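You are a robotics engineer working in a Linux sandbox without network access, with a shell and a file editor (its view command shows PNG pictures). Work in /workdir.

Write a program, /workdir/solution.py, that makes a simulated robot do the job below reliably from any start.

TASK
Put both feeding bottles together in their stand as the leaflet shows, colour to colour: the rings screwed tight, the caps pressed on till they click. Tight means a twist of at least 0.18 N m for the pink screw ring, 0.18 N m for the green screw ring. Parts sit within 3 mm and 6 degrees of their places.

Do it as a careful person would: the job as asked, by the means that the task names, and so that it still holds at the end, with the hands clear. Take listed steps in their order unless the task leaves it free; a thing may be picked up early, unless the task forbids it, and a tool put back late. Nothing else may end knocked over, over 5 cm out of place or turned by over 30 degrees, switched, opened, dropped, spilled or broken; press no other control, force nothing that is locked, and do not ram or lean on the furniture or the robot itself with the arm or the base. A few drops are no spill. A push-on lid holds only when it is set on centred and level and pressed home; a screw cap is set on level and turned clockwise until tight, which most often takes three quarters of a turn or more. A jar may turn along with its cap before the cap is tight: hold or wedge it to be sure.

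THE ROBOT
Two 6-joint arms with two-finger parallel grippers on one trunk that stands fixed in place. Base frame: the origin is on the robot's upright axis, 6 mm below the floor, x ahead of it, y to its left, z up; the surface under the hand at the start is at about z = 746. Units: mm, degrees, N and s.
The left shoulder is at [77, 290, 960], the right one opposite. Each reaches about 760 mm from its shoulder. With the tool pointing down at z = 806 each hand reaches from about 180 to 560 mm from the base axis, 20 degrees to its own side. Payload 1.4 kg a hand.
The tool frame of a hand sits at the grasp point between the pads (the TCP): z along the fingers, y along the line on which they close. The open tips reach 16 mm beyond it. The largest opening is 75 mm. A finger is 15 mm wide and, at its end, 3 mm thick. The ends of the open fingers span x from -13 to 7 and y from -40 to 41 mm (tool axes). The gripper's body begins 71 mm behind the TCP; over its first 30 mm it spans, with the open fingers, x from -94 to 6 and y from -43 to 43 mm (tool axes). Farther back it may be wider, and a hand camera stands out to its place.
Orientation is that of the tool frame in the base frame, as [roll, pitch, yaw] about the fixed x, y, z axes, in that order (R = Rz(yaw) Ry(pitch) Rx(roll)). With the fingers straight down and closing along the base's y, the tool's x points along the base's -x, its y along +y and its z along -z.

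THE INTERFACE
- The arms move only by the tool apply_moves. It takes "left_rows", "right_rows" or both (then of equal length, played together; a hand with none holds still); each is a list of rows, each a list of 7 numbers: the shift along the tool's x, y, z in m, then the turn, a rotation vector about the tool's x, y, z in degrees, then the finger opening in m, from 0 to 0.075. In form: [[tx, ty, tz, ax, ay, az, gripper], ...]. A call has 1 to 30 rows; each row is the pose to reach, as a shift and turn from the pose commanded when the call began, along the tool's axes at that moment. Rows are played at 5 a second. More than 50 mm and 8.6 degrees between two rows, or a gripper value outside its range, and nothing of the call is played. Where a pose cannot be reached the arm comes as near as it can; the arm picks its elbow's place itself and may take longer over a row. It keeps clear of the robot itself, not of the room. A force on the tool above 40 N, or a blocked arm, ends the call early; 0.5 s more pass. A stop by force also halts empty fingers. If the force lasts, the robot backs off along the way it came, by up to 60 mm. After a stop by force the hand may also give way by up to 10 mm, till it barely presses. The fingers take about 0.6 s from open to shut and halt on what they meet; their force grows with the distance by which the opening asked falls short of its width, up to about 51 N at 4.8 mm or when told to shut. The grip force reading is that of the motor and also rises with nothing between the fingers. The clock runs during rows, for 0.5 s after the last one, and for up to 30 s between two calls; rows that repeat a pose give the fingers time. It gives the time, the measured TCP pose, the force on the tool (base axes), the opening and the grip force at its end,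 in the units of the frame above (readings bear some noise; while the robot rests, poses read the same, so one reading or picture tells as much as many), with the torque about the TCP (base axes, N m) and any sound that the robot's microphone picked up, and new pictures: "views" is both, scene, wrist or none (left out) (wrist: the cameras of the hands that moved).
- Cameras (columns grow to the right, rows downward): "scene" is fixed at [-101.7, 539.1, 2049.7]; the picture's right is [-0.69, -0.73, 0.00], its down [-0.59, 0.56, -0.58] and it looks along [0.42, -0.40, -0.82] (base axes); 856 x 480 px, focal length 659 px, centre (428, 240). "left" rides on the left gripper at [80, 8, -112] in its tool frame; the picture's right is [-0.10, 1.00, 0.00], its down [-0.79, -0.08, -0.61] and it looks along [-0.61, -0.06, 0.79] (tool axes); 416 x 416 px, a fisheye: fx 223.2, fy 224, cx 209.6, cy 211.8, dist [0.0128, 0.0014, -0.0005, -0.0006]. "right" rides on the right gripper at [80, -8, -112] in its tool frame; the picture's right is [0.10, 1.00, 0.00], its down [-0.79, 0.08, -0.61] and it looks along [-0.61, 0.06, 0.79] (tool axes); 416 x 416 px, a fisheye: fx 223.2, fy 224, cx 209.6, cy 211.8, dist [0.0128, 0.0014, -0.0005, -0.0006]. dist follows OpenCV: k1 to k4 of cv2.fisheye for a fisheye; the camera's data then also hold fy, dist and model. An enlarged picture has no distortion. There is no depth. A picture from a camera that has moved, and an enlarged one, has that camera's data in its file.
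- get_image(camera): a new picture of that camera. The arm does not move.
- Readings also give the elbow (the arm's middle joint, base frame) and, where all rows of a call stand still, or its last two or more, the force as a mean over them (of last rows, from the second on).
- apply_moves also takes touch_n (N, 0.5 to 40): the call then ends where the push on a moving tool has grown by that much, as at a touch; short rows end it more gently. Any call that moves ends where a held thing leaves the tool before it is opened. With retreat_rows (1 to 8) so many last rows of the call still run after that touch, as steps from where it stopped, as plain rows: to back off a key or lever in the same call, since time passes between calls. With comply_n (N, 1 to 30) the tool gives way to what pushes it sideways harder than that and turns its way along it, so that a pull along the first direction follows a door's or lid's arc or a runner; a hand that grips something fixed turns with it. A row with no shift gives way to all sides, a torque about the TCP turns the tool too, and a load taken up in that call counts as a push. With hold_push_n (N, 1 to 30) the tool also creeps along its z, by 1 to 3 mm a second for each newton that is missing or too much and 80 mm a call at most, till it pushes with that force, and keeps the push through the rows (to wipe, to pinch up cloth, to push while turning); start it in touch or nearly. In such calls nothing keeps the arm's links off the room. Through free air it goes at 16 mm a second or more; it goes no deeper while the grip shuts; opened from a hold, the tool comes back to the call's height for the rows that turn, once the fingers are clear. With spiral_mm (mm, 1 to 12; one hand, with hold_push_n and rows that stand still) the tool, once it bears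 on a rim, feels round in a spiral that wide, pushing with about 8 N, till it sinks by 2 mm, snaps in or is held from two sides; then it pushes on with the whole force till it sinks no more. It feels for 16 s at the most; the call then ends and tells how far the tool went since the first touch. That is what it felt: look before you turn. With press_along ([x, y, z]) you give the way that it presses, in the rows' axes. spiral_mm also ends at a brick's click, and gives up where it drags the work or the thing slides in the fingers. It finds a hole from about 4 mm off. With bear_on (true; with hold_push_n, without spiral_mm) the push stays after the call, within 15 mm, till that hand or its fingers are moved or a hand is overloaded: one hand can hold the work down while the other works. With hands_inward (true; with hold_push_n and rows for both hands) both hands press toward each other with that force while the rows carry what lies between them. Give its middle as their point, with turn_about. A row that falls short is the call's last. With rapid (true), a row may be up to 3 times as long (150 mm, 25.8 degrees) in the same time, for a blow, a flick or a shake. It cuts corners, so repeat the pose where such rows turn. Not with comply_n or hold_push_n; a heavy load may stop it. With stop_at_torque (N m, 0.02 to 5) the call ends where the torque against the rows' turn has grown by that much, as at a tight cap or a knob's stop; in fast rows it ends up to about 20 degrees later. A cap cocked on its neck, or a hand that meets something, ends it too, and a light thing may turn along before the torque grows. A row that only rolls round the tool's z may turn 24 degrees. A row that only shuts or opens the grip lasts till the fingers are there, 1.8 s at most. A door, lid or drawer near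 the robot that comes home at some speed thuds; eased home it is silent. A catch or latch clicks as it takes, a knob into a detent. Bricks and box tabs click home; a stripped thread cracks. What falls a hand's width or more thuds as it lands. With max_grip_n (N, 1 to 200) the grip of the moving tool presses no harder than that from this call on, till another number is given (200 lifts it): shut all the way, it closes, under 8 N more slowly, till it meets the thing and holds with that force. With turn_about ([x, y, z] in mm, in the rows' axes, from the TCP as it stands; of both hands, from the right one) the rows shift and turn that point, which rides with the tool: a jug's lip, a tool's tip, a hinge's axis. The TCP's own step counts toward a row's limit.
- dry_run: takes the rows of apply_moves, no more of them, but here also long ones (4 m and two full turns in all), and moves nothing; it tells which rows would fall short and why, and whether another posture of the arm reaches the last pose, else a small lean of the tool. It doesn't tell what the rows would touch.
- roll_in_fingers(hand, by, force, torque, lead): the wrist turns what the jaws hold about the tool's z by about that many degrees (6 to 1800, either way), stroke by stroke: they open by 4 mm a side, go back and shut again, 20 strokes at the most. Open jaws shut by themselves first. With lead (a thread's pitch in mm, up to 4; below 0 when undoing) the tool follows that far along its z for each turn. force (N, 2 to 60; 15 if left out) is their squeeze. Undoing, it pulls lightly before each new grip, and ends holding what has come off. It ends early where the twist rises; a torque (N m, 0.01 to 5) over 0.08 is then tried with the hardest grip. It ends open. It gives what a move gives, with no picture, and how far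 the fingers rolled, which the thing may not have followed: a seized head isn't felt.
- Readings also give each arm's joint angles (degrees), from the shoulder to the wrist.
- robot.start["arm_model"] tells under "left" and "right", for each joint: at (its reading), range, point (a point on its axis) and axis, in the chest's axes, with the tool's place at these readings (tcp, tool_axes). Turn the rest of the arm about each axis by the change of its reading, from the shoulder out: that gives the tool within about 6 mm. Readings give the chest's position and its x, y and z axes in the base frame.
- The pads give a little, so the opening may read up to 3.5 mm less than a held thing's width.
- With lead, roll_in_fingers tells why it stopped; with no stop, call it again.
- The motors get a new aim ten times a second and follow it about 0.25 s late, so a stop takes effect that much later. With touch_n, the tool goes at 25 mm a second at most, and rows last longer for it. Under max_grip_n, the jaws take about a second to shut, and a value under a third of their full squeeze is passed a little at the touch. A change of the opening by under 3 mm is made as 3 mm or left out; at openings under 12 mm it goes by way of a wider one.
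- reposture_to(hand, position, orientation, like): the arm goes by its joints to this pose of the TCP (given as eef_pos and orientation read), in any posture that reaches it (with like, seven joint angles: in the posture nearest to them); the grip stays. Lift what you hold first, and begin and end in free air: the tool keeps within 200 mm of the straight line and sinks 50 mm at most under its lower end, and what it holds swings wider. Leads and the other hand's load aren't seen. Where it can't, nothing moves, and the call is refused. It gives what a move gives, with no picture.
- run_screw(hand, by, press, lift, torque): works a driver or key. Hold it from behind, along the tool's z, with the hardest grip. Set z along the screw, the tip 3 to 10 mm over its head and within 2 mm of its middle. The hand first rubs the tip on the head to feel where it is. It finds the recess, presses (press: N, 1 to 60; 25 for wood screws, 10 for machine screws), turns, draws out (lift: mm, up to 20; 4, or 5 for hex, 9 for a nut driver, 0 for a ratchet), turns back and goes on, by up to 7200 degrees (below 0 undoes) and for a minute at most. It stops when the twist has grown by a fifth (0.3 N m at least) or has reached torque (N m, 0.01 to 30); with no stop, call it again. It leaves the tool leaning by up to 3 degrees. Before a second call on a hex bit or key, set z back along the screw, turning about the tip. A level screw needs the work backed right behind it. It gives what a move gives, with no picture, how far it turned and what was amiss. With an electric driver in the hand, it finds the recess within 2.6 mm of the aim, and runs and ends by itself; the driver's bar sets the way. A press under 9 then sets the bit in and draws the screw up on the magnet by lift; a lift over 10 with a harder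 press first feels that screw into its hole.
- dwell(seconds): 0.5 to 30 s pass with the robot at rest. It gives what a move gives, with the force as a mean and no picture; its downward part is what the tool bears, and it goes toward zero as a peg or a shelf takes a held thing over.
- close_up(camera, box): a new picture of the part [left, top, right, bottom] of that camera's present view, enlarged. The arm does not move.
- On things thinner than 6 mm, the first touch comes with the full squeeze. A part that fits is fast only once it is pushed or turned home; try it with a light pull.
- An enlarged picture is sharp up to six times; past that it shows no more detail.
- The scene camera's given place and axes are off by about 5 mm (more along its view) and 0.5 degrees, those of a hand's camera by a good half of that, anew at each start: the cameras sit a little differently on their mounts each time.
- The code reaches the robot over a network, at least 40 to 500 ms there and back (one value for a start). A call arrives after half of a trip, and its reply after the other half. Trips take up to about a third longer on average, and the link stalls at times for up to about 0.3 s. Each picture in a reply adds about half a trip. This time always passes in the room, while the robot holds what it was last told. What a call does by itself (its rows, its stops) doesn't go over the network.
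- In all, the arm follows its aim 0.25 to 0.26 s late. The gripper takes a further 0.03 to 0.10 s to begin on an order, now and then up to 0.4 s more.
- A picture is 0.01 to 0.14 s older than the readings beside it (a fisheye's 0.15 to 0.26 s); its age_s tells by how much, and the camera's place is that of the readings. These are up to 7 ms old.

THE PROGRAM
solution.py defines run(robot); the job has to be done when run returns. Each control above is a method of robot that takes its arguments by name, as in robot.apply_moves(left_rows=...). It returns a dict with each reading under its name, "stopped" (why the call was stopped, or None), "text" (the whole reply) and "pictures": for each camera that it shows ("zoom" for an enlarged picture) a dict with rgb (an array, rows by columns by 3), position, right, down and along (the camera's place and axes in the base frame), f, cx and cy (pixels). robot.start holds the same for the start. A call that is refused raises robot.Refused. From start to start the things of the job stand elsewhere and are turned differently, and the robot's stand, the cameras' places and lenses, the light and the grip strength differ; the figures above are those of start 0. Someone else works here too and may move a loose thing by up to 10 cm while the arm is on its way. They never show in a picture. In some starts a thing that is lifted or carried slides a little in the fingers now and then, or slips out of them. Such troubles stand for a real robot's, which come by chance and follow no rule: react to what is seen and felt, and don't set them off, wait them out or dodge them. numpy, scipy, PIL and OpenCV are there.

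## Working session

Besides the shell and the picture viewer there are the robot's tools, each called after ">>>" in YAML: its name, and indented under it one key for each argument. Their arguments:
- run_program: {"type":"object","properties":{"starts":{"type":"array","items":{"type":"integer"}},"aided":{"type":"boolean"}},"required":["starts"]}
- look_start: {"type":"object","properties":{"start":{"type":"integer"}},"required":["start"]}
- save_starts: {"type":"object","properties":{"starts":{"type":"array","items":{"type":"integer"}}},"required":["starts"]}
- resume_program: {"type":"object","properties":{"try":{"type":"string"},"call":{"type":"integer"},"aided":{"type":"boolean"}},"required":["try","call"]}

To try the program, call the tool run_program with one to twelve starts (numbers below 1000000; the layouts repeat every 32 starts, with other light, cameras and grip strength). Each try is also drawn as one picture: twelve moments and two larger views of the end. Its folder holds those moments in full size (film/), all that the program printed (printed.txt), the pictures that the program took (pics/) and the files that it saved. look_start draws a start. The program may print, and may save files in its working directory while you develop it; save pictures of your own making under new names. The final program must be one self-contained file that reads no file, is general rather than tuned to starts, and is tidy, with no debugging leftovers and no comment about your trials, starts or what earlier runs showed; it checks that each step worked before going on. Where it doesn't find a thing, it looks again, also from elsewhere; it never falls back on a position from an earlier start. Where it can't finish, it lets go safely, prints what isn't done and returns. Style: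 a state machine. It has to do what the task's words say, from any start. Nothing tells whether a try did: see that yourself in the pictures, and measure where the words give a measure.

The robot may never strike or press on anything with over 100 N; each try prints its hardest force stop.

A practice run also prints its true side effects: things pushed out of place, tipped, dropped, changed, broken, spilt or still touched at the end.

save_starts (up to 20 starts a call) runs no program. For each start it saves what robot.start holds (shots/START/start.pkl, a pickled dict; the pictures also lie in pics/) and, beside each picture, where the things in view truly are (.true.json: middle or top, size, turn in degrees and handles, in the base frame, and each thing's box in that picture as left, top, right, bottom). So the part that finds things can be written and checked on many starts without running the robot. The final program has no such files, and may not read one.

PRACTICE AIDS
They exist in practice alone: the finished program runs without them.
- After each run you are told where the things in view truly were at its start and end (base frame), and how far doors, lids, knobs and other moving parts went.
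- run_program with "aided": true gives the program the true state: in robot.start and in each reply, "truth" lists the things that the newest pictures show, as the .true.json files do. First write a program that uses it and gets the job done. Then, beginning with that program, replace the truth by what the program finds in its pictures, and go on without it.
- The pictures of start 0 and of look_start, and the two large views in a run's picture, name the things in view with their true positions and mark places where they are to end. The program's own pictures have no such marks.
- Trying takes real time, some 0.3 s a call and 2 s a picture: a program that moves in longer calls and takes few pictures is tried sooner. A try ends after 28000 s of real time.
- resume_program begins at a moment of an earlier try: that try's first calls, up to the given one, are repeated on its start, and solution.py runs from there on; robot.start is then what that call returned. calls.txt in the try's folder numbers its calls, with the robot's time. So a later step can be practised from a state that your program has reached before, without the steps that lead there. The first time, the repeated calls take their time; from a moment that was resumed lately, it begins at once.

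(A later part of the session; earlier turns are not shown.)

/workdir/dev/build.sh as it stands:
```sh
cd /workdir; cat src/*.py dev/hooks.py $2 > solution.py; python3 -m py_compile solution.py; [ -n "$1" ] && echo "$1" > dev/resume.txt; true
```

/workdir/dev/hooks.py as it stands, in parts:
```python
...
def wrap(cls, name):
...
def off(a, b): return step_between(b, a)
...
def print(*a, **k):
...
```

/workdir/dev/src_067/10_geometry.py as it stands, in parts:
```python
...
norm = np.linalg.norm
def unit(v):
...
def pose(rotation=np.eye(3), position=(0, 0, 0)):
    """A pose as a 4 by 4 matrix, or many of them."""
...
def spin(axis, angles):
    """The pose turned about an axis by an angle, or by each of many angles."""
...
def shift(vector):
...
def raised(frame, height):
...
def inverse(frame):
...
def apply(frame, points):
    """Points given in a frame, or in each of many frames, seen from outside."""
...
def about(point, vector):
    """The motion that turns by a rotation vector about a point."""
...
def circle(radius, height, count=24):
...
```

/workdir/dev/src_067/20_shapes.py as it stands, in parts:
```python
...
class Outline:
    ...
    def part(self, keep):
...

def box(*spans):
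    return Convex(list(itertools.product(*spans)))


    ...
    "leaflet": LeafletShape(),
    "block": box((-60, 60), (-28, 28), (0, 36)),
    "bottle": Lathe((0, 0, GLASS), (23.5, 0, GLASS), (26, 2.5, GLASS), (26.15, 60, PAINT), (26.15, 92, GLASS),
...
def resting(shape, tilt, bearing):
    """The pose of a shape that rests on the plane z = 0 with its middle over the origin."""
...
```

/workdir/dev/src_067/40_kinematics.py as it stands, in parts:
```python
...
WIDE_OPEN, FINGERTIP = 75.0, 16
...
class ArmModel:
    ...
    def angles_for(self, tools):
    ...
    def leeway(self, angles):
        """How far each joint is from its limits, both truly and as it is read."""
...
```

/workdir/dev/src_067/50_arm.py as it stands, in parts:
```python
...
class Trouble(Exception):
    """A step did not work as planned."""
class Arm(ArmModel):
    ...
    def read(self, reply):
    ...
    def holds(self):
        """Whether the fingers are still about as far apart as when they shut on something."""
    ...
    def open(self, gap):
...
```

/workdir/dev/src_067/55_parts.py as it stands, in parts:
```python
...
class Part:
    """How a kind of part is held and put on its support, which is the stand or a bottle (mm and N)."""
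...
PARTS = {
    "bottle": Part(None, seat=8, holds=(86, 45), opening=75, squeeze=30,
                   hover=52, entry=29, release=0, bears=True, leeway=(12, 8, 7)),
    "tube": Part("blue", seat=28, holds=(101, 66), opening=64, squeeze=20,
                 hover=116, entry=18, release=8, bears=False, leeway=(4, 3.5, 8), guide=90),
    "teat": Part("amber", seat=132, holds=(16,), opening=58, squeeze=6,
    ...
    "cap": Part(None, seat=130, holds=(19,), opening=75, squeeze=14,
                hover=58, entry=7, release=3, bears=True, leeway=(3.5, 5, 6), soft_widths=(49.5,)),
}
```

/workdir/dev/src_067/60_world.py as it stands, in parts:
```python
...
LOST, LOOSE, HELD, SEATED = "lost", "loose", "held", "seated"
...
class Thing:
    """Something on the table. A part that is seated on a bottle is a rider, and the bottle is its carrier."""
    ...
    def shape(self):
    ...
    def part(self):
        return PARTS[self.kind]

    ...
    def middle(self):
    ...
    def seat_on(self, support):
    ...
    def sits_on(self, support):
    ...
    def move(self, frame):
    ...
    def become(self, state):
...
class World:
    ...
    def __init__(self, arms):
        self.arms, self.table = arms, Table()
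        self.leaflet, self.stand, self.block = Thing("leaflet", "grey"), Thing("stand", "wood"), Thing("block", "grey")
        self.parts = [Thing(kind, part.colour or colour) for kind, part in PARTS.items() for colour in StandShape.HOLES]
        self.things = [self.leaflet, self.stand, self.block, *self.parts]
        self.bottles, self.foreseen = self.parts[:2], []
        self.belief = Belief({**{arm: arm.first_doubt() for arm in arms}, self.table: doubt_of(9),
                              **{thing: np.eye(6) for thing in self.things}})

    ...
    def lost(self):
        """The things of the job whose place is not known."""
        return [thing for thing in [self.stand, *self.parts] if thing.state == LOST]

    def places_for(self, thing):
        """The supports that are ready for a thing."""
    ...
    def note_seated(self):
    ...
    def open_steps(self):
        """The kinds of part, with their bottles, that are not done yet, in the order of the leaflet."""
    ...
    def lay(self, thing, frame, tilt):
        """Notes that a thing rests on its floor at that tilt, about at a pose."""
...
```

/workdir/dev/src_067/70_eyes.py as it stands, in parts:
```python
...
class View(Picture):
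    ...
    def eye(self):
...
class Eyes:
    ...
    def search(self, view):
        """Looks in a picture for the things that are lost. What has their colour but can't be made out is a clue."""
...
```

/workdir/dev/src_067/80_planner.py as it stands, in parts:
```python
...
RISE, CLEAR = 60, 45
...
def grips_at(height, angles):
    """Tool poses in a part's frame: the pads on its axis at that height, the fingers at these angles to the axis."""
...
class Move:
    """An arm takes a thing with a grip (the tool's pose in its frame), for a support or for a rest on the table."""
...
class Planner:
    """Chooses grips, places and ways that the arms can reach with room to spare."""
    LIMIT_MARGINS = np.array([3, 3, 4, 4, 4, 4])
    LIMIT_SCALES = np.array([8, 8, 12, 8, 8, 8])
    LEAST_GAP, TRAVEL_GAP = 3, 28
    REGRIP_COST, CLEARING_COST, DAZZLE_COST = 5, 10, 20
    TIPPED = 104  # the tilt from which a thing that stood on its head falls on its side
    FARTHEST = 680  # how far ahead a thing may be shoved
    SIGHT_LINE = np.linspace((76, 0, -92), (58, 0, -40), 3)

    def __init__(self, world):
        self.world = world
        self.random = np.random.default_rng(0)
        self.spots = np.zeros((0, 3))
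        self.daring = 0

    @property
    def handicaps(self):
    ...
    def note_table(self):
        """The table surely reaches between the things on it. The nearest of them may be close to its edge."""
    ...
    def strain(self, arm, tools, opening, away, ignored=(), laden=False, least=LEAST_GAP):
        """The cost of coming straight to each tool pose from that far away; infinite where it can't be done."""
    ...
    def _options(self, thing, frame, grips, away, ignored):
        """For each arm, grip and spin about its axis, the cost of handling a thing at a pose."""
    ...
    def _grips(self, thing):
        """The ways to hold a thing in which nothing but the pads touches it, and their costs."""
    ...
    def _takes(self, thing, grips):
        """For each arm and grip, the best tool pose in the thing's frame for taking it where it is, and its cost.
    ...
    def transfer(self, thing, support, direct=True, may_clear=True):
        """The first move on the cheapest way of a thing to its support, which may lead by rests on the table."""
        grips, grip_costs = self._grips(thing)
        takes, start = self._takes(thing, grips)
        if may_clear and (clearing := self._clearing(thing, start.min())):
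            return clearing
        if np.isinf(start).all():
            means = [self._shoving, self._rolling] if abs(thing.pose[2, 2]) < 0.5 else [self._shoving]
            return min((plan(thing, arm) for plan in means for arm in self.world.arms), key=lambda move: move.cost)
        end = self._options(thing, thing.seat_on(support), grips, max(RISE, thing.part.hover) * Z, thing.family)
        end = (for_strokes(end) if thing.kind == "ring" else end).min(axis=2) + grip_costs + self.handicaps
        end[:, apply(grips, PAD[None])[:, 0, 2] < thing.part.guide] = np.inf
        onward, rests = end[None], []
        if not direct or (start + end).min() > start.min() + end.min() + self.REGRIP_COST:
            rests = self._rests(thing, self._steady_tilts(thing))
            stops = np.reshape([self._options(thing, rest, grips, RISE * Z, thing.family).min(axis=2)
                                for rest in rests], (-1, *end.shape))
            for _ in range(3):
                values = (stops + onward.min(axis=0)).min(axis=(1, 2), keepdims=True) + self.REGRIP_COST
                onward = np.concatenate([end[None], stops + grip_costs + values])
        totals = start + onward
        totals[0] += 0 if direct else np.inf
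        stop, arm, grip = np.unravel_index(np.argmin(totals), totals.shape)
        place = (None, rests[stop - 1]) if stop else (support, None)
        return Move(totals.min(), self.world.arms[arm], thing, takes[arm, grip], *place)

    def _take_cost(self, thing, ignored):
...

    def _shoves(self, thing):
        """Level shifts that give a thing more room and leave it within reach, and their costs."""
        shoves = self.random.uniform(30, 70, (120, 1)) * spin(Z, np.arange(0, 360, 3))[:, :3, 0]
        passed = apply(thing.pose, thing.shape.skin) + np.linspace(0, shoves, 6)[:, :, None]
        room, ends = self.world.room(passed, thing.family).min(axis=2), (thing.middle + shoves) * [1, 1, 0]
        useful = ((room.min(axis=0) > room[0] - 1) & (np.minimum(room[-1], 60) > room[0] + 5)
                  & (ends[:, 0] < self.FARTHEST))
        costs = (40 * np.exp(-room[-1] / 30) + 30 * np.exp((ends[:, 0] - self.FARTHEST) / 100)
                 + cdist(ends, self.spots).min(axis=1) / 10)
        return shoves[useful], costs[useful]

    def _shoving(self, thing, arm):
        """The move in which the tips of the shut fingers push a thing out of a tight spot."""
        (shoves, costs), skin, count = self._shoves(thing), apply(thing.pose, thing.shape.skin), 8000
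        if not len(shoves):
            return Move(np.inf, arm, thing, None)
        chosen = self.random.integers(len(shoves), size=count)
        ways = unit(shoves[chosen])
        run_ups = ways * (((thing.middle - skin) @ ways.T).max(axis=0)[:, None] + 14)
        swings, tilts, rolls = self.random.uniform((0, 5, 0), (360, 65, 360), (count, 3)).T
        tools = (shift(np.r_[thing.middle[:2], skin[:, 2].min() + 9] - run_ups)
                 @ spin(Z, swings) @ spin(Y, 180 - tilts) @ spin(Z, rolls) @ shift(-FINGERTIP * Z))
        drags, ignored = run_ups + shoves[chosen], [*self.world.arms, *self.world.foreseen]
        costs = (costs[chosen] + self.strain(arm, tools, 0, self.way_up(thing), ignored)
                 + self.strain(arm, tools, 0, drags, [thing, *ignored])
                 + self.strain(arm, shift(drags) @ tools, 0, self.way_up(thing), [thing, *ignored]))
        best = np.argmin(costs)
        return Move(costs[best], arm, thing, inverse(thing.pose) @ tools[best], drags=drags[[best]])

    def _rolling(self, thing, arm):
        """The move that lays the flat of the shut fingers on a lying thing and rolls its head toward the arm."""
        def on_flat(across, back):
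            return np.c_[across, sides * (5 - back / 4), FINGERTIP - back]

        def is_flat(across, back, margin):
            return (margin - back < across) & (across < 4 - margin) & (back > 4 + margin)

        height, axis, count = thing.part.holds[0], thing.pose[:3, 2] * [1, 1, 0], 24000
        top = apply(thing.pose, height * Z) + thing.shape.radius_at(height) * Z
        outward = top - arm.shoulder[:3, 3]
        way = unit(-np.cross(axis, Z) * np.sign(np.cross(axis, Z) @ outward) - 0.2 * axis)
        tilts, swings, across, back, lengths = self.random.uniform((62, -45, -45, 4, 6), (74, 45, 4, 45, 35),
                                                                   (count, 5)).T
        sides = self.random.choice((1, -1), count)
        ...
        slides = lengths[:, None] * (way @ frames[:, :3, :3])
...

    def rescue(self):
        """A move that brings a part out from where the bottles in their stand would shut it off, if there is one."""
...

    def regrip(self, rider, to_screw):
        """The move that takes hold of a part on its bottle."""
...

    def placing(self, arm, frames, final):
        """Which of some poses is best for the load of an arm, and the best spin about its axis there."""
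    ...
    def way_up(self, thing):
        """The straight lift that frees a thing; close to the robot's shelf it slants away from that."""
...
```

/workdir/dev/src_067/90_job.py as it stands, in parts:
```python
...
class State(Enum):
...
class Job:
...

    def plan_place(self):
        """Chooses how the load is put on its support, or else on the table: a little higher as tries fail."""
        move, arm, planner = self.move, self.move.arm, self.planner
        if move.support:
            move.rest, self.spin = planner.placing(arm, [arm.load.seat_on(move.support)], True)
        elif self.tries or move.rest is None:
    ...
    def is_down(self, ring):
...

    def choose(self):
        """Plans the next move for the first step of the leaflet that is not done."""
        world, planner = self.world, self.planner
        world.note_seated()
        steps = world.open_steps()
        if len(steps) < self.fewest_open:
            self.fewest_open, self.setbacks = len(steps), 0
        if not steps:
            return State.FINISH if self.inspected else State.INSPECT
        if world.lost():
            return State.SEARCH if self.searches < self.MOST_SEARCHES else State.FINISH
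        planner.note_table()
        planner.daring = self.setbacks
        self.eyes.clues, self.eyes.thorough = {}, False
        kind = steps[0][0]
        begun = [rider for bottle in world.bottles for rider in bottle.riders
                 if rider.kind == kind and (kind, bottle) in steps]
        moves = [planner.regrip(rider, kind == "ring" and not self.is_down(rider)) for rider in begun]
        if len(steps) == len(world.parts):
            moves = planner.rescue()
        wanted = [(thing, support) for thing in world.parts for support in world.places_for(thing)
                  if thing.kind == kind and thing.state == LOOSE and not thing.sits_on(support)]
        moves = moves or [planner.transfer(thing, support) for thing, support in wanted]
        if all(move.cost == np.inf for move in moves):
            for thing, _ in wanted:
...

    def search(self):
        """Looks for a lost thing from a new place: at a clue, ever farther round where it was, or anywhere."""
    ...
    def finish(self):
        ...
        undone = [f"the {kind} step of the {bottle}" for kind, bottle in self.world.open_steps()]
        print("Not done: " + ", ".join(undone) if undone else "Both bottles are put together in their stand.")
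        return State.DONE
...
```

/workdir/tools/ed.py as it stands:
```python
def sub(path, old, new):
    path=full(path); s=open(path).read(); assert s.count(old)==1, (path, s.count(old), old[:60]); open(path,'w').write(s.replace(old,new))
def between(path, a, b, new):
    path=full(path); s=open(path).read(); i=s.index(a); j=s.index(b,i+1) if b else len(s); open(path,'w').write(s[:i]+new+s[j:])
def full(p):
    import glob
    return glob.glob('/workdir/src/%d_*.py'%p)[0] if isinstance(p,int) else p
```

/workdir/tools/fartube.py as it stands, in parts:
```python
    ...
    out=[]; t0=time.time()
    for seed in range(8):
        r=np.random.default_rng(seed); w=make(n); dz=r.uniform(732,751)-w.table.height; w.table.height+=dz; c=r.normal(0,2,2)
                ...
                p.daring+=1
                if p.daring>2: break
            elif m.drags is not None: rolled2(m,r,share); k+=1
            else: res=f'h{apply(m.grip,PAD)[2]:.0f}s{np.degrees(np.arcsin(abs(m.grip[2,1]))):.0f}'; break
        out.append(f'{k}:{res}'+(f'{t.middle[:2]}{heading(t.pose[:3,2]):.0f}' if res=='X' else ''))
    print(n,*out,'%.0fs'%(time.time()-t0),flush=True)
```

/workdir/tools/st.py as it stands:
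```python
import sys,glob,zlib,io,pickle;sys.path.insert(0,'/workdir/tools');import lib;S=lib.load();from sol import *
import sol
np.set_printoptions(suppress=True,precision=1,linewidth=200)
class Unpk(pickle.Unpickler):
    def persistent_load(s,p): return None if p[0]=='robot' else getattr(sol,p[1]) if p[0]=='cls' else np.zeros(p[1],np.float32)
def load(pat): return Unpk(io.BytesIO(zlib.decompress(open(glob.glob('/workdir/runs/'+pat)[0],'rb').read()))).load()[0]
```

```bash
cd /workdir; cat > /tmp/t.py <<'E'
import sys,time; sys.path.insert(0,'/workdir/tools')
from st import *
np.set_printoptions(precision=0)
job=load('068_start1090/st/0058_PICK'); t=job.move.thing
w,p=job.world,job.planner; arm=w.arms[0]; print(arm.errors[:6]*10, arm.base[:3,3])
def best(h,opening):
    t.part.opening=opening; out=[]
    for skew in (40,50,55,60,65,70,75):
        g=grips_at(h,np.arange(-85,0,5)); pads=shift(h*Z); c=np.inf
        for ph in (0,5):
          for s in (skew,-skew):
            c=min(c,p._options(t,t.pose,spin(Z,ph)@pads@spin(X,s)@inverse(pads)@g,p.way_up(t),[]).min())
        out.append(c)
    return np.array(out)
for hd in (120,110,100):
    t.move(shift((699,240,w.table.height))@resting(t.shape,82.3,hd))
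    for h in (66,45,30): print(hd,h,best(h,64),best(h,40),flush=True)
E
python3 /tmp/t.py
```

```text
[  0.  -2.  -3. -10. -17. -19.] [ 57. 304. 960.]
120 66 [inf inf inf inf inf inf inf] [inf inf inf inf inf inf inf]
120 45 [inf inf inf inf inf inf inf] [inf inf inf inf inf inf inf]
120 30 [inf inf inf inf inf inf inf] [inf inf inf inf inf inf inf]
110 66 [inf inf inf inf inf inf inf] [inf inf inf inf inf inf inf]
110 45 [inf inf inf inf inf inf inf] [inf inf inf inf inf inf inf]
110 30 [inf inf inf inf inf inf inf] [inf inf inf inf inf inf inf]
100 66 [inf inf inf inf inf inf inf] [inf inf inf inf inf inf inf]
100 45 [inf inf inf inf inf inf inf] [inf inf inf inf inf inf inf]
100 30 [inf inf inf inf inf inf inf] [inf inf inf inf inf inf inf]
```

```bash
cd /workdir; python3 - <<'E'
import sys; sys.path.insert(0,'tools')
from ed import *
between(80,'    def _shoves(self','    def _rolling','''    def _shoves(self, thing):
        """Pushes that give a thing more room and leave it within reach: their starts, their shifts and their costs."""
        skin, ways = apply(thing.pose, thing.shape.skin), spin(Z, np.arange(0, 360, 3))[:, :3, 0]
        shoves = self.random.uniform(30, 70, (len(ways), 1)) * ways
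        run_ups = ways * (((thing.middle - skin) @ ways.T).max(axis=0)[:, None] + self.RUN_UP)
        room = self.world.room(skin + np.linspace(0, shoves, 6)[:, :, None], thing.family).min(axis=2)
        ends = (thing.middle + shoves) * [1, 1, 0]
        useful = ((room.min(axis=0) > room[0] - 1) & (np.minimum(room[-1], 60) > room[0] + 5)
                  & (ends[:, 0] < self.FARTHEST))
        costs = (40 * np.exp(-room[-1] / 30) + 30 * np.exp((ends[:, 0] - self.FARTHEST) / 100)
                 + cdist(ends, self.spots).min(axis=1) / 10)
        return np.r_[thing.middle[:2], skin[:, 2].min() + 9] - run_ups, run_ups + shoves, np.where(useful, costs, np.inf)

    def _swings(self, tube):
        """Likewise, pushes on the thin end of a lying tube that swing it round its head till it can be taken."""
        head, end = apply(tube.pose, np.outer((tube.part.holds[0], 25), Z))
        swings = np.array([about(head, angle * Z) for angle in (-65, -50, -35, 35, 50, 65)])
        shoves = apply(swings, [end])[:, 0] - end
        run_ups = self.RUN_UP * unit(shoves)
        costs = [self._take_cost(Thing(tube.kind, tube.colour, frame), [tube, *self.world.foreseen])
                 for frame in swings @ tube.pose]
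        return end - 1.5 * run_ups - 2 * Z, run_ups + shoves, self.SWING_COST + np.array(costs)

    def _pushing(self, thing, arm, starts, drags, costs):
        """The move in which the tips of the shut fingers make the best of some pushes on a thing."""
        if np.isinf(costs).all():
            return Move(np.inf, arm, thing, None)
        chosen = self.random.choice(np.flatnonzero(np.isfinite(costs)), 8000)
        bearings, tilts, rolls = self.random.uniform((0, 5, 0), (360, 65, 360), (len(chosen), 3)).T
        tools = (shift(starts[chosen]) @ spin(Z, bearings) @ spin(Y, 180 - tilts) @ spin(Z, rolls)
                 @ shift(-FINGERTIP * Z))
        drags, ignored = drags[chosen], [*self.world.arms, *self.world.foreseen]
        costs = (costs[chosen] + self.strain(arm, tools, 0, self.way_up(thing), ignored)
                 + self.strain(arm, tools, 0, drags, [thing, *ignored])
                 + self.strain(arm, shift(drags) @ tools, 0, self.way_up(thing), [thing, *ignored]))
        best = np.argmin(costs)
        return Move(costs[best], arm, thing, inverse(thing.pose) @ tools[best], drags=drags[[best]])

''')
sub(80,'''            means = [self._shoving, self._rolling] if abs(thing.pose[2, 2]) < 0.5 else [self._shoving]
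            return min((plan(thing, arm) for plan in means for arm in self.world.arms), key=lambda move: move.cost)
''','''            return self._dragging(thing)
''')
sub(80,'    def _shoves(self','''    def _dragging(self, thing):
        """The best move that shoves, swings or rolls a thing with the shut fingers."""
        lies, arms = abs(thing.pose[2, 2]) < 0.5, self.world.arms
        pushes = [self._shoves(thing)] + ([self._swings(thing)] if lies and thing.kind == "tube" else [])
        moves = [self._pushing(thing, arm, *some) for some in pushes for arm in arms]
        return min(moves + [self._rolling(thing, arm) for arm in arms if lies], key=lambda move: move.cost)

    def _shoves(self''')
sub(80,'''    REGRIP_COST, CLEARING_COST, DAZZLE_COST = 5, 10, 20
''','''    REGRIP_COST, CLEARING_COST, DAZZLE_COST, SWING_COST = 5, 10, 20, 50
''')
sub(80,'''    FARTHEST = 680  # how far ahead a thing may be shoved
''','''    FARTHEST = 680  # how far ahead a thing may be shoved
    RUN_UP = 14  # how far from a thing a push begins
''')
E
cat > /tmp/t.py <<'E'
import sys,time; sys.path.insert(0,'/workdir/tools')
from st import *
np.set_printoptions(precision=0)
job=load('068_start1090/st/0058_PICK'); t=job.move.thing
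w,p=job.world,job.planner; arm=w.arms[0]; p.foreseen=[]
for b in w.bottles: b.move(b.seat_on(w.stand))
for pos,hd in (((699,240),120),((699,240),110),((699,240),100),((699,240),85),((716,250),125),((726,260),124),((740,267),115),((690,220),-100),((690,220),-70),((700,200),60)):
    t.move(shift((*pos,w.table.height))@resting(t.shape,82.3,hd)); t0=time.time(); s=p._swings(t); m=p._pushing(t,arm,*s)
    print(pos,hd,'take',round(p._takes(t,p._grips(t)[0])[1].min(),0),'roll %.0f'%p._rolling(t,arm).cost,s[2],'%.0f'%m.cost,m.drags,m.grip is not None and arm.angles_for(t.pose@m.grip),flush=True)
E
python3 /tmp/t.py
```

```text
(699, 240) 120 take inf roll 140 [inf inf inf inf 60. 58.] inf [[45. 64.  0.]] [ -9.  87. -67.  26.  12. 101.]
(699, 240) 110 take inf roll 104 [inf inf inf inf 60. 58.] inf [[55. 55.  0.]] [  -1.   83.  -67.   -4.  -36. -157.]
(699, 240) 100 take inf roll 82 [inf inf inf inf 63. 59.] inf [[70. 64.  0.]] [ -10.   82.  -67.   11.    1. -176.]
(699, 240) 85 take inf roll 51 [56. inf inf inf inf 61.] inf [[84. 44.  0.]] [ -4.  90. -67.  23. -14.  16.]
(716, 250) 125 take inf roll 81 [inf inf inf 59. 55. 56.] inf [[36. 47.  0.]] [ -7.  81. -67.  -6.   1. 155.]
(726, 260) 124 take inf roll 59 [inf inf inf 59. 53. 55.] inf [[40. 67.  0.]] [-13.  83. -67. -34.  16. -27.]
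(740, 267) 115 take inf roll 46 [inf inf inf inf 54. 53.] inf [[50. 59.  0.]] [ -3.  82. -67. -25.  -2.  98.]
(690, 220) -100 take inf roll inf [inf inf inf inf inf 61.] inf [[-88. -36.   0.]] [  -6.   68.  -28.  -76.   -4. -111.]
(690, 220) -70 take 17.0 roll inf [inf inf inf inf inf inf] inf None False
(700, 200) 60 take inf roll 120 [61. inf inf inf inf inf] inf [[-44.  84.   0.]] [ -4.  84. -67. -20. -23.  54.]
```

```bash
cd /workdir; cat > /tmp/t.py <<'E'
import sys,time; sys.path.insert(0,'/workdir/tools')
from st import *
np.set_printoptions(precision=0)
job=load('068_start1090/st/0058_PICK'); t=job.move.thing
w,p=job.world,job.planner; arm=w.arms[0]; r=np.random.default_rng(0)
for b in w.bottles: b.move(b.seat_on(w.stand))
for pos,hd in (((699,240),120),((699,240),100),((726,260),124)):
  t.move(shift((*pos,w.table.height))@resting(t.shape,82.3,hd))
  for h in (25,45,60):
    head,end=apply(t.pose,np.outer((101,h),Z)); sh=apply(about(head,50*Z),end)-end; st=end-21*unit(sh)-2*Z; dr=sh+14*unit(sh)
    b,ti,ro=r.uniform((-60,15,-120),(60,65,120),(20000,3)).T; tools=shift(st)@spin(Z,b)@spin(Y,180-ti)@spin(Z,ro)@shift(-16*Z); ig=list(w.arms)
    c=[p.strain(arm,tools,0,60*Z,ig),p.strain(arm,tools,0,dr,[t]+ig),p.strain(arm,shift(dr)@tools,0,60*Z,[t]+ig)]; ok=np.isfinite(sum(c))
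    print(pos,hd,h,st,dr,[np.isfinite(x).sum() for x in c],ok.sum(),'%.0f'%sum(c).min(),np.c_[b,ti,ro][np.argmin(sum(c))])
E
python3 /tmp/t.py
```

```text
(699, 240) 120 25 [702. 196. 755.] [45. 64.  0.] [np.int64(726), np.int64(0), np.int64(240)] 0 inf [  16.   28. -110.]
(699, 240) 120 45 [692. 213. 758.] [35. 50.  0.] [np.int64(1433), np.int64(360), np.int64(819)] 235 18 [-24.  35.  77.]
(699, 240) 120 60 [685. 226. 760.] [28. 40.  0.] [np.int64(1255), np.int64(421), np.int64(1968)] 227 19 [-17.  30.  85.]
(699, 240) 100 25 [687. 198. 755.] [64. 45.  0.] [np.int64(885), np.int64(0), np.int64(143)] 0 inf [ 19.  46. -11.]
(699, 240) 100 45 [684. 217. 758.] [50. 35.  0.] [np.int64(1243), np.int64(2), np.int64(381)] 0 inf [  8.  40. -50.]
(699, 240) 100 60 [681. 232. 760.] [40. 28.  0.] [np.int64(628), np.int64(2), np.int64(1418)] 0 inf [ 56.  59. -48.]
(726, 260) 124 25 [732. 217. 755.] [40. 67.  0.] [np.int64(84), np.int64(0), np.int64(428)] 0 inf [  44.   30. -103.]
(726, 260) 124 45 [721. 233. 758.] [31. 52.  0.] [np.int64(540), np.int64(10), np.int64(599)] 5 24 [-20.  50.  19.]
(726, 260) 124 60 [713. 245. 760.] [25. 41.  0.] [np.int64(1307), np.int64(393), np.int64(1023)] 261 15 [-16.  37.  83.]
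```

```bash
cd /workdir; cat > /tmp/t.py <<'E'
import sys,time; sys.path.insert(0,'/workdir/tools')
from st import *
np.set_printoptions(precision=0)
job=load('068_start1090/st/0058_PICK'); t=job.move.thing
w,p=job.world,job.planner; arm=w.arms[0]; B=w.block.pose
for pos,hd in (((699,240),120),((699,240),110),((699,240),100),((690,220),-100),((680,220),80)):
    t.move(shift((*pos,w.table.height))@resting(t.shape,82.3,hd)); out=[]
    for d in ((0,0),(35,0),(-35,0),(0,35),(0,500)):
        w.block.pose=B@shift((*d,0)); out.append('%.0f/%.0f'%(p._takes(t,p._grips(t)[0])[1].min(),p._rolling(t,arm).cost))
    print(pos,hd,out,flush=True)
E
python3 /tmp/t.py
```

```text
(699, 240) 120 ['inf/115', 'inf/inf', '6/49', 'inf/79', '6/26']
(699, 240) 110 ['inf/116', 'inf/inf', 'inf/46', '18/62', 'inf/26']
(699, 240) 100 ['inf/73', 'inf/inf', 'inf/38', 'inf/54', 'inf/26']
(690, 220) -100 ['inf/inf', 'inf/inf', 'inf/inf', 'inf/inf', '20/30']
(680, 220) 80 ['inf/inf', 'inf/inf', 'inf/35', 'inf/57', 'inf/27']
```

```bash
cd /workdir; cp dev/src_067/80_planner.py /tmp/80_old.py; cp src/80_planner.py /tmp/80_swing.py; cp /tmp/80_old.py src/80_planner.py; python3 - <<'E'
s=open('/workdir/tools/fartube.py').read()
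s=s.replace("range(8)","range(24)").replace("                if p.daring>2: break","                if p.daring==2: w.block.pose=None; res0='B'\n                if p.daring>3: break").replace("res='X'\n","res='X'; res0=''\n").replace("f'{k}:{res}'","f'{k}{res0}:{res}'")
open('/workdir/tools/fartube.py','w').write(s)
E
export OMP_NUM_THREADS=1 OPENBLAS_NUM_THREADS=1; echo 0 90 2 12 | timeout 570 xargs -n 1 -P 2 python3 tools/fartube.py
```

```text
90 3:h66s39 5B:h101s0 6:h101s0 5B:h101s0 7:h101s0 7:h101s0 5:h101s0 5:h101s0 7:h66s25 5:h101s0 4:h101s0 4:h101s0 6B:h101s0 3:h101s0 5:h101s0 5:h101s0 4:h66s38 8:h101s0 6:h101s0 5:h101s0 6B:h101s0 5B:h101s0 4:h101s0 5:h101s0 241s
0 6:h101s0 7B:h101s0 8:h101s0 0B:X[791. 298.]-108 9:h101s0 7:h101s0 5:h101s0 7:h101s0 8B:h101s0 6:h101s0 4:h101s0 5:h101s0 9B:h101s0 3:h101s0 5:h101s0 6:h101s0 7:h101s0 7B:h101s0 6:h101s0 5:h101s0 9B:h101s0 8B:h101s0 5:h101s0 5:h101s0 267s
12 0:h101s0 1:h101s0 0:h101s0 2:h101s0 1:h101s0 1:h101s0 0:h101s0 0:h101s0 1:h101s0 0:h101s0 0:h101s0 0:h101s0 1:h101s0 0:h101s0 0:h101s0 0:h101s0 0:h101s0 1:h101s0 0:h101s0 0:h101s0 1:h101s0 1:h101s0 0:h101s0 0:h101s0 95s
2 1:h101s0 3:h66s27 1:h101s0 5B:h101s0 3:h66s29 4:h66s18 1:h101s0 1:h101s0 4B:h101s0 2:h66s24 1:h101s0 1:h101s0 4B:h101s0 0:h101s0 1:h101s0 1:h101s0 1:h66s27 4:h66s25 3:h66s22 1:h101s0 3:h66s27 4:h66s23 1:h101s0 1:h101s0 207s
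```

```bash
cd /workdir; python3 - <<'E'
import sys; sys.path.insert(0,'tools')
from ed import *
sub(20,'''def box(*spans):''','''class BlockShape(Convex):
    """The draining block: its x axis runs along it."""

    def __init__(self):
        self.skin = np.array(list(itertools.product(range(-60, 61, 15), (-28, 0, 28), (0, 36))))
        super().__init__(list(itertools.product((-60, 60), (-28, 28), (0, 36))))

    def radius_at(self, _height):
        return self.corners[:, 1].max()


def box(*spans):''')
sub(20,'box((-60, 60), (-28, 28), (0, 36))','BlockShape()')
sub(55,'''soft_widths=(49.5,)),
}
''','''soft_widths=(49.5,)),
}
# The draining block is only ever put aside and back.
BLOCK = Part("grey", seat=0, holds=(18,), opening=75, squeeze=30,
             hover=0, entry=0, release=0, bears=True, leeway=(30, 0, 0))
''')
sub(60,'        return PARTS[self.kind]','        return BLOCK if self.kind == "block" else PARTS[self.kind]')
sub(60,'''        self.bottles, self.foreseen = self.parts[:2], []
''','''        self.bottles, self.foreseen = self.parts[:2], []
        self.home = None  # where the block stood, once it is to be put aside
''')
sub(60,'''        return [thing for thing in [self.stand, *self.parts] if thing.state == LOST]
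''','''        needed = [self.stand, *self.parts] + ([self.block] if self.block_is_aside() else [])
        return [thing for thing in needed if thing.state == LOST]

    def block_is_aside(self):
        return self.home is not None and norm(self.block.middle - self.home) > BLOCK.leeway[0]
''')
sub(80,'''    def regrip(self''','''    def unblocking(self, thing):
        """The moves, if any, that take the block well away from a thing which it may shut off."""
        world, block = self.world, self.world.block
        if block.state == LOST or world.block_is_aside() or norm(block.middle - thing.middle) > self.BLOCK_RANGE:
            return []
        spots = self.spots[norm((self.spots - thing.middle)[:, :2], axis=1) > self.BLOCK_RANGE]
        shifts = spots - block.middle * [1, 1, 0]
        room = world.room(apply(block.pose, block.shape.skin) + shifts[:, None], [block]).min(axis=1)
        world.home, free = block.middle, room > 15
        return [self._block_move(shifts[free], 20 * np.exp(-room[free] / 30))] if free.any() else []

    def restoring(self):
        """The move that puts the block back where it stood."""
        misses = np.vstack([0 * Z, circle(18, 0, 8)])
        return self._block_move((self.world.home - self.world.block.middle) * [1, 1, 0] + misses,
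                                norm(misses, axis=1) / 4)

    def _block_move(self, shifts, shift_costs):
        """The move that carries the block, unturned, by the best of some shifts. Far out, the hand leans a little."""
        arms, block, leans = self.world.arms, self.world.block, np.arange(-20, 21, 5)
        stances = np.array([[raised(spin(Z, turned) @ about(block.shape.middle, lean * X), 0.4 * abs(lean))
                             for lean in leans] for turned in (0, 180)])
        frames = shift(np.vstack([0 * Z, shifts]))[:, None, None] @ block.pose @ stances
        moves = []
        for arm, grip, side in itertools.product(arms, grips_at(BLOCK.holds[0], range(-20, 41, 20)), (0, 1)):
            costs = self.strain(arm, frames[:, side] @ grip, WIDE_OPEN, RISE * Z, [block, *arms]) + (leans / 8) ** 2
            takes, puts = costs[0], costs[1:] + shift_costs[:, None]
            moves.append(Move(takes.min() + puts.min(), arm, block, stances[side, takes.argmin()] @ grip,
                              rest=frames[1:, side].reshape(-1, 4, 4)[puts.argmin()]))
        return min(moves, key=lambda move: move.cost + self.daring * self.random.random())

    def regrip(self''')
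sub(80,'''    FARTHEST = 680  # how far ahead a thing may be shoved
''','''    FARTHEST = 680  # how far ahead a thing may be shoved
    BLOCK_RANGE = 250  # from how far the block can be in the way of a hand
''')
between(90,'    def choose(self):','    def search(self):','''    def choose(self):
        """Plans the next move for the first step of the leaflet that is not done, or at last to put the block back."""
        world, planner = self.world, self.planner
        world.note_seated()
        steps = world.open_steps()
        if len(steps) < self.fewest_open:
            self.fewest_open, self.setbacks = len(steps), 0
        if not steps and not world.block_is_aside():
            return State.FINISH if self.inspected else State.INSPECT
        if world.lost():
            return State.SEARCH if self.searches < self.MOST_SEARCHES else State.FINISH
        planner.note_table()
        planner.daring = self.setbacks
        self.eyes.clues, self.eyes.thorough = {}, False
        moves = self.moves_for(steps) if steps else [planner.restoring()]
        self.move, self.inspected = min(moves, key=lambda move: move.cost), False
        if self.move.cost == np.inf:
            for move in moves:
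                if move.thing.state == LOOSE:
                    move.thing.become(LOST)
            raise Trouble(f"no way was found to handle the {self.move.thing}")
        return State.PICK if self.move.drags is None else State.DRAG

''')
sub(90,'''    def plan_place(self):''','''    def moves_for(self, steps):
        """The moves that would further the first of the open steps. As a last resort, the block is put aside."""
        world, planner, kind = self.world, self.planner, steps[0][0]
        begun = [rider for bottle in world.bottles for rider in bottle.riders
                 if rider.kind == kind and (kind, bottle) in steps]
        moves = [planner.regrip(rider, kind == "ring" and not self.is_down(rider)) for rider in begun]
        if len(steps) == len(world.parts):
            moves = planner.rescue()
        moves = moves or [planner.transfer(thing, support)
                          for thing in world.parts for support in world.places_for(thing)
                          if thing.kind == kind and thing.state == LOOSE and not thing.sits_on(support)]
        if self.setbacks and all(move.cost == np.inf for move in moves):
            moves += [other for move in moves for other in planner.unblocking(move.thing)]
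        return moves

    def plan_place(self):''')
sub(90,'''        if move.support:
            move.rest, self.spin = planner.placing(arm, [arm.load.seat_on''','''        if arm.load is self.world.block:
            self.spin = np.eye(4)
        elif move.support:
            move.rest, self.spin = planner.placing(arm, [arm.load.seat_on''')
sub(90,'''        print("Not done: "''','''        if self.world.block_is_aside():
            undone.append("putting the block back")
        print("Not done: "''')
s=open('tools/fartube.py').read()
s=s.replace("                if p.daring==2: w.block.pose=None; res0='B'\n","""                for b in p.unblocking(t):
                    res0=f'B{b.cost:.0f}'
                    if b.cost<np.inf: w.lay(w.block,b.rest,0); res0+=f'{w.block.middle[:2]}l{np.degrees(np.arcsin(b.grip[2,1])):.0f}/{p.restoring().cost:.0f}'
""").replace("for seed in range(24)","for seed in {90:(1,3,12,20,21),0:(1,3,8,12,17,20,21),2:(3,8,12)}[n]")
open('tools/fartube2.py','w').write(s)
E
export OMP_NUM_THREADS=1 OPENBLAS_NUM_THREADS=1; echo 0 90 2 | timeout 570 xargs -n 1 -P 2 python3 tools/fartube2.py
```

```text
90 5B34[410.  -0.]l20/22:h101s0 0Binf:X[769. 171.]76 6B35[410.  -0.]l20/24:h101s0 5B35[410.  -0.]l20/24:h66s30 0Binf:X[777. 166.]76 32s
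2 5B16[370.  80.]l15/6:h101s0 4B16[ 370. -180.]l15/9:h101s0 4B16[ 370. -180.]l15/9:h101s0 39s
0 7B16[530. 120.]l15/6:h101s0 0B17[550. 220.]l15/8:X[791. 298.]-108 8B16[530. 120.]l15/7:h101s0 8B15[550. 200.]l15/6:h101s0 7B16[530. 120.]l15/7:h101s0 7B16[550. 200.]l15/7:h101s0 9B16[550. 200.]l15/7:h101s0 81s
```

```bash
cd /workdir; python3 - <<'E'
import sys; sys.path.insert(0,'tools')
from ed import *
sub(80,'np.arange(-20, 21, 5)','np.arange(-24, 25, 4)'); sub(80,'0.4 * abs(lean)','0.35 * abs(lean)')
E
cat > dev/x_block.py <<'E'
@wrap(Planner, '_rolling')
def _(old, self, thing, arm): return old(self, thing, arm) if self.world.block_is_aside() else Move(np.inf, arm, thing, None)
E
bash dev/build.sh '' dev/x_block.py
```

```text
(no output)
```

>>> run_program:
  starts: [1090,1088,122]

```text
start 1090: the program ran to its end; ended at 1387 s after 652 calls; force stops 0; side effects: none; picture: runs/069_start1090/film.png
truly, at the start (base frame, mm): beech bottle stand middle [533.0, 84.0, 768.0], turned 7.0 degrees; pink feeding bottle middle [290.0, -87.0, 813.0], turned -93.0 degrees; blue vent tube middle [464.0, 324.0, 762.0], turned -56.0 degrees; amber teat middle [563.0, -138.0, 770.0], turned -97.0 degrees; green feeding bottle middle [627.0, -66.0, 813.0], turned 18.0 degrees; blue vent tube middle [740.0, 268.0, 762.0], turned -157.0 degrees; amber teat middle [467.0, 217.0, 770.0], turned -91.0 degrees; pink screw ring middle [381.0, -30.0, 761.0], turned 95.0 degrees; pink teat cap middle [478.0, -96.0, 775.0], turned 175.0 degrees; green screw ring middle [324.0, -386.0, 761.0], turned 86.0 degrees; green teat cap middle [492.0, -274.0, 775.0], turned 73.0 degrees; white draining block middle [610.0, 223.0, 768.0], turned -102.0 degrees
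truly, at the end (base frame, mm): beech bottle stand middle [535.0, 85.0, 768.0], turned 6.0 degrees; pink feeding bottle middle [484.0, 79.0, 821.0], turned -143.0 degrees; blue vent tube middle [484.0, 79.0, 842.0], turned 33.0 degrees; green feeding bottle middle [587.0, 90.0, 821.0], turned -115.0 degrees; blue vent tube middle [587.0, 90.0, 842.0], turned -90.0 degrees; pink screw ring middle [484.0, 79.0, 883.0], turned -140.0 degrees; pink teat cap middle [484.0, 79.0, 913.0], turned -168.0 degrees; green screw ring middle [587.0, 90.0, 883.0], turned 145.0 degrees; green teat cap middle [587.0, 90.0, 913.0], turned 59.0 degrees
120 choose: no way was found to handle the blue tube
629 carry: there is no free way for the left arm
652 Both bottles are put together in their stand.

start 1088: the program ran to its end; ended at 1369 s after 757 calls; force stops 0; side effects: none; picture: runs/069_start1088/film.png
truly, at the start (base frame, mm): beech bottle stand middle [494.0, -19.0, 753.0], turned -14.0 degrees; pink feeding bottle middle [630.0, -409.0, 798.0], turned -101.0 degrees; blue vent tube middle [459.0, 196.0, 748.0], turned -9.0 degrees; amber teat middle [435.0, -333.0, 755.0], turned 52.0 degrees; green feeding bottle middle [482.0, 308.0, 798.0], turned -80.0 degrees; blue vent tube middle [796.0, 297.0, 747.0], turned -18.0 degrees; amber teat middle [640.0, -29.0, 755.0], turned -127.0 degrees; pink screw ring middle [617.0, 103.0, 747.0], turned -167.0 degrees; pink teat cap middle [339.0, -196.0, 760.0], turned -123.0 degrees; green screw ring middle [324.0, -398.0, 747.0], turned 0.0 degrees; green teat cap middle [490.0, -210.0, 760.0], turned 109.0 degrees; white draining block middle [620.0, 244.0, 753.0], turned -98.0 degrees
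truly, at the end (base frame, mm): beech bottle stand middle [494.0, -19.0, 753.0], turned -14.0 degrees; pink feeding bottle middle [444.0, -5.0, 806.0], turned 158.0 degrees; blue vent tube middle [543.0, -32.0, 827.0], turned -160.0 degrees; green feeding bottle middle [543.0, -32.0, 806.0], turned -159.0 degrees; blue vent tube middle [445.0, -5.0, 827.0], turned -163.0 degrees; pink screw ring middle [444.0, -5.0, 869.0], turned -124.0 degrees; pink teat cap middle [444.0, -5.0, 899.0], turned -106.0 degrees; green screw ring middle [543.0, -32.0, 869.0], turned 32.0 degrees; green teat cap middle [543.0, -32.0, 899.0], turned 174.0 degrees
66 carry: stopped in row 6 (left hand): the held thing left the tool; the commanded pose is now the measured one
118 align: the green bottle is not in the hand as it should be
120 carry: the green bottle cannot be put down as it is held
121 carry: the green bottle cannot be put down as it is held
191 choose: no way was found to handle the blue tube
725 lift: stopped in row 6 (left hand): the held thing left the tool; the commanded pose is now the measured one
757 Both bottles are put together in their stand.

start 122: the program ran to its end; ended at 428 s after 271 calls; force stops 0; side effects: none; picture: runs/069_start122/film.png
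truly, at the start (base frame, mm): beech bottle stand middle [490.0, 292.0, 762.0], turned 78.0 degrees; pink feeding bottle middle [479.0, -13.0, 807.0], turned 23.0 degrees; blue vent tube middle [600.0, -61.0, 757.0], turned -63.0 degrees; amber teat middle [403.0, -108.0, 764.0], turned -157.0 degrees; green feeding bottle middle [477.0, 83.0, 807.0], turned 112.0 degrees; blue vent tube middle [774.0, 170.0, 757.0], turned 165.0 degrees; amber teat middle [333.0, -60.0, 764.0], turned 16.0 degrees; pink screw ring middle [391.0, 116.0, 756.0], turned -86.0 degrees; pink teat cap middle [464.0, -397.0, 769.0], turned 3.0 degrees; green screw ring middle [576.0, -297.0, 756.0], turned -152.0 degrees; green teat cap middle [388.0, -189.0, 769.0], turned -139.0 degrees; white draining block middle [654.0, 296.0, 762.0], turned -99.0 degrees
truly, at the end (base frame, mm): beech bottle stand middle [490.0, 293.0, 762.0], turned 78.0 degrees; pink feeding bottle middle [478.0, 242.0, 815.0], turned 100.0 degrees; amber teat middle [403.0, -108.0, 764.0], turned -157.0 degrees; green feeding bottle middle [501.0, 342.0, 815.0], turned 138.0 degrees; blue vent tube middle [774.0, 170.0, 757.0], turned 165.0 degrees; amber teat middle [333.0, -60.0, 764.0], turned 16.0 degrees; pink screw ring middle [391.0, 116.0, 756.0], turned -86.0 degrees; pink teat cap middle [464.0, -397.0, 769.0], turned 3.0 degrees; green screw ring middle [576.0, -297.0, 756.0], turned -152.0 degrees; green teat cap middle [388.0, -189.0, 769.0], turned -139.0 degrees
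127 choose: no way was found to handle the blue tube
137 pick: the fingers shut to 61.6 mm on the grey block
150 pick: the fingers shut to 63.0 mm on the grey block
162 pick: the fingers shut to 61.9 mm on the grey block
171 pick: the fingers shut to 63.4 mm on the grey block
182 pick: the fingers shut to 61.6 mm on the grey block
191 pick: the fingers shut to 61.9 mm on the grey block
199 pick: the fingers shut to 61.6 mm on the grey block
211 pick: the fingers shut to 61.8 mm on the grey block
223 pick: the fingers shut to 62.2 mm on the grey block
234 pick: the fingers shut to 63.0 mm on the grey block
248 pick: the fingers shut to 63.1 mm on the grey block
262 pick: the fingers shut to 63.0 mm on the grey block
271 Not done: the tube step of the green bottle, the teat step of the pink bottle, the teat step of the green bottle, the ring step of the pink bottle, the ring step of the green bottle, the cap step of the pink bottle, the cap step of the green bottle
```

```bash
cd /workdir; for s in 1090 1088; do echo == $s; awk '/PICK/{on=($0~/grey block/)} on' runs/069_start$s/log.txt | grep -v "leaflet\|settle" | grep -v '^[0-9]* *\(pink\|green\|blue\|amber\|wood\|left\|right\)' | cut -c1-140 | head -75; done
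```

```text
== 1090
124 PICK left grey block to [ 352.4 -180.5  752.4] cost 11 alpha 20 h 22 [ -6.  67. -43. -34. -21. -97.] 
128    saw l grey block 1.00 1.00 s0 [609.6 223.2 767.4] 
129    line [ 0.5  1.2 -0.5  0.1 -0.2  0.3] F [0.9 0.5 3.4] 75.1
130    saw l grey block 0.99 1.00 s0 [609.6 223.1 767.4] 
137    shut 60.6
137 LIFT
138    line [-5.5  0.3 -7.7  0.2  1.4 -0.1] F [ 0.7  0.7 -5.4] 58.6
138 CARRY
141    in hand True grey block 0.97 0.90 1 [ 0.2  0.   0.1  0.1  0.  -0. ] 
144 SET_DOWN
145    line [-2.6  3.2 -4.6  0.9  0.5  0.1] F [0.6 0.9 1.7] 58.6
147 RELEASE
149    line [ 0.2  0.9 -1.3  0.1  0.   0. ] F [-0.9  0.4 -5.1] 75.1
149 CHECK
151      cand grey block 0 1.00 1.00 1.00
151      cand grey block 0 1.00 1.00 1.00
151      cand grey block 0 1.00 1.00 1.00
151      cand grey block 0 1.00 1.00 1.00
151    FOUND grey block 0
151    saw l grey block 1.00 1.00 s0 [ 349.7 -178.6  767.6] 
151 CHOOSE
151 DRAG
155    line [ 2.3  0.1  5.9 -0.1 -1.2 -0. ] F [-12.1   1.7   6. ] 0.0
156    line [ 1.1  1.1  0.   0.  -0.3  0.2] F [ 9.8 -1.4 -5.3] 0.0
157    line [ 1.1  0.7  1.8  0.  -0.4  0.2] F [ 9.7 -0.6 -4.7] 0.0
157    LOST blue tube
157 CHOOSE
157 SEARCH
160      cand blue tube 82.3 0.96 0.97 1.00
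160    FOUND blue tube 82.3
160    saw l blue tube 0.96 1.00 s0 [729.3 259.9 762. ] 
160 CHOOSE
618 PICK left grey block to [612.5 222.4 753.5] cost 8 alpha 20 h 21 [-59.  67. -41. -45.  -9. -45.] 
624    saw l grey block 1.00 1.00 s0 [ 351.  -179.2  766.9] 
625    line [-1.1  1.5 -3.6  0.3  0.1  0.1] F [ 0.8 -2.2  2.1] 74.5
626    saw l grey block 0.97 0.98 s0 [ 351.3 -179.3  766.9] 
628    shut 58.0
628 LIFT
629    line [-3.2  3.4 -9.5  1.3  0.7 -0.1] F [ 0.2 -0.6 -5.2] 58.0
629 CARRY
629 PRINT carry: there is no free way for the left arm
629 RECOVER
630 CARRY
634    in hand True grey block 0.92 0.84 0 [-0.1  0.1 -0.1  0.1 -0.1  0. ] 
636 SET_DOWN
637    line [-4.5  0.1 -5.1  0.3  0.7 -0. ] F [-0.9  0.6  1.6] 58.0
641 RELEASE
643    line [-0.8 -0.1  1.1  0.  -0.  -0. ] F [ 1.   0.3 -5. ] 74.8
643 CHECK
645      cand grey block 0 1.00 1.00 1.00
645      cand grey block 0 1.00 1.00 1.00
645      cand grey block 0 1.00 1.00 1.00
645      cand grey block 0 1.00 1.00 1.00
645    FOUND grey block 0
645    saw l grey block 1.00 1.00 s0 [604.6 225.1 766.8] 
645 CHOOSE
645 INSPECT
647 CHOOSE
647 FINISH
652 PRINT Both bottles are put together in their stand.
652 table 748.8
652   grey block loose [604.3 225.2 766.8] 
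652 cpu 110.500682985
== 1088
194 PICK left grey block to [490.  300.  733.2] cost 4 alpha 20 h 22 [ -8.  65. -34. -42.  20.  90.] 
198    saw l grey block 1.00 1.00 s0 [621.5 243.6 751.2] 
199    line [-1.8 -0.4 -2.9  0.1  0.4 -0. ] F [-2.4 -0.1  3. ] 74.9
200    saw l grey block 0.99 1.00 s1 [621.  243.4 751.2] 
203    shut 60.2
203 LIFT
204    line [ -4.9   0.6 -10.1   0.2   1.4   0. ] F [-0.5  0.  -6.3] 58.1
204 CARRY
207    in hand True grey block 0.97 0.86 0 [ 0.2  0.7  0.2 -0.2  0.   0.1] 
209 SET_DOWN
210    line [-0.6 -1.6 -1.   0.2  0.3 -0.1] F [-0.2 -0.8  3. ] 57.8
213 RELEASE
215    line [-1.1  0.1 -0.8  0.   0.1  0.1] F [ 0.4  0.3 -4.5] 74.9
215 CHECK
217      cand grey block 0 1.00 1.00 1.00
217      cand grey block 0 1.00 1.00 1.00
217      cand grey block 0 1.00 1.00 1.00
217      cand grey block 0 1.00 1.00 1.00
217    FOUND grey block 0
217    saw l grey block 1.00 1.00 s0 [492.6 300.9 751.2] 
217 CHOOSE
217 DRAG
222    line [ 3.1  0.7  8.2  0.3 -1.5  0.2] F [-13.6   1.8   5.5] 0.0
223    line [-0.1 -3.8 -3.7  0.   0.2 -0.3] F [11.4 -0.9 -6.1] 0.0
224    line [ 2.2 -1.9  2.9 -0.  -0.6 -0.1] F [ 8.7 -1.7 -4. ] 0.0
224    LOST blue tube
224 CHOOSE
224 SEARCH
228      cand blue tube 82.3 0.98 0.97 1.00
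228    FOUND blue tube 82.3
228    saw l blue tube 0.98 1.00 s2 [754.9 322.5 746.1] 
228 CHOOSE
716 PICK left grey block to [625.1 243.3 738.5] cost 4 alpha 0 h 18 [  6.  48.  -2. -46.   0.  77.] 
720    saw l grey block 1.00 1.00 s0 [492.3 299.3 751.9] 
721    line [ 1.3 -0.3  0.2  0.1 -0.   0.1] F [0.6 0.6 3.2] 74.9
722    saw l grey block 0.99 1.00 s0 [492.3 299.3 751.9] 
724    shut 55.7
724 LIFT
725    !! apply_moves ['stopped in row 6 (left hand): the held thing left the tool; the commanded pose is now the measured one']
725 PRINT lift: stopped in row 6 (left hand): the held thing left the tool; the commanded pose is now the measured one
725 RECOVER
726 RELEASE
728    line [ 0.9  0.2  2.3  0.  -0.   0. ] F [ 2.4 -1.3 -3.6] 74.9
728 CHECK
730      cand grey block 0 1.00 1.00 1.00
730      cand grey block 0 1.00 1.00 1.00
730      cand grey block 0 1.00 1.00 1.00
730      cand grey block 0 1.00 1.00 1.00
730    FOUND grey block 0
730    saw l grey block 1.00 1.00 s0 [491.  299.8 751.9] 
730 CHOOSE
730 PICK left grey block to [625.1 243.3 738.5] cost 4 alpha 0 h 18 [ -6.  46.   3. -48.   0. -91.] 
735    saw l grey block 1.00 1.00 s0 [493.6 299.2 751.9] 
736    line [-2.4 -0.4  1.1 -0.2 -0.1 -0.1] F [0.7 0.  3.8] 74.9
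737    saw l grey block 0.99 1.00 s0 [493.7 299.3 751.9] 
740    shut 55.9
740 LIFT
741    line [-1.9  0.4 -2.8  0.1  0.9  0. ] F [ 1.7  0.1 -6.3] 55.9
741 CARRY
744    in hand True grey block 0.99 0.74 0 [-0.   0.2 -0.   0.   0.  -0. ] 
745 SET_DOWN
746    line [-3.8  0.3 -5.2  0.   1.3 -0.2] F [0.5 0.7 1.9] 55.9
747 RELEASE
749    line [ 1.5 -0.6  3.5 -0.1 -0.3 -0. ] F [-0.1  0.8 -4.8] 74.9
749 CHECK
751      cand grey block 0 1.00 1.00 1.00
751      cand grey block 0 1.00 1.00 1.00
751      cand grey block 0 1.00 1.00 1.00
751      cand grey block 0 1.00 1.00 1.00
751    FOUND grey block 0
751    saw l grey block 1.00 1.00 s0 [623.1 242.6 751.9] 
751 CHOOSE
751 INSPECT
753 CHOOSE
753 FINISH
```

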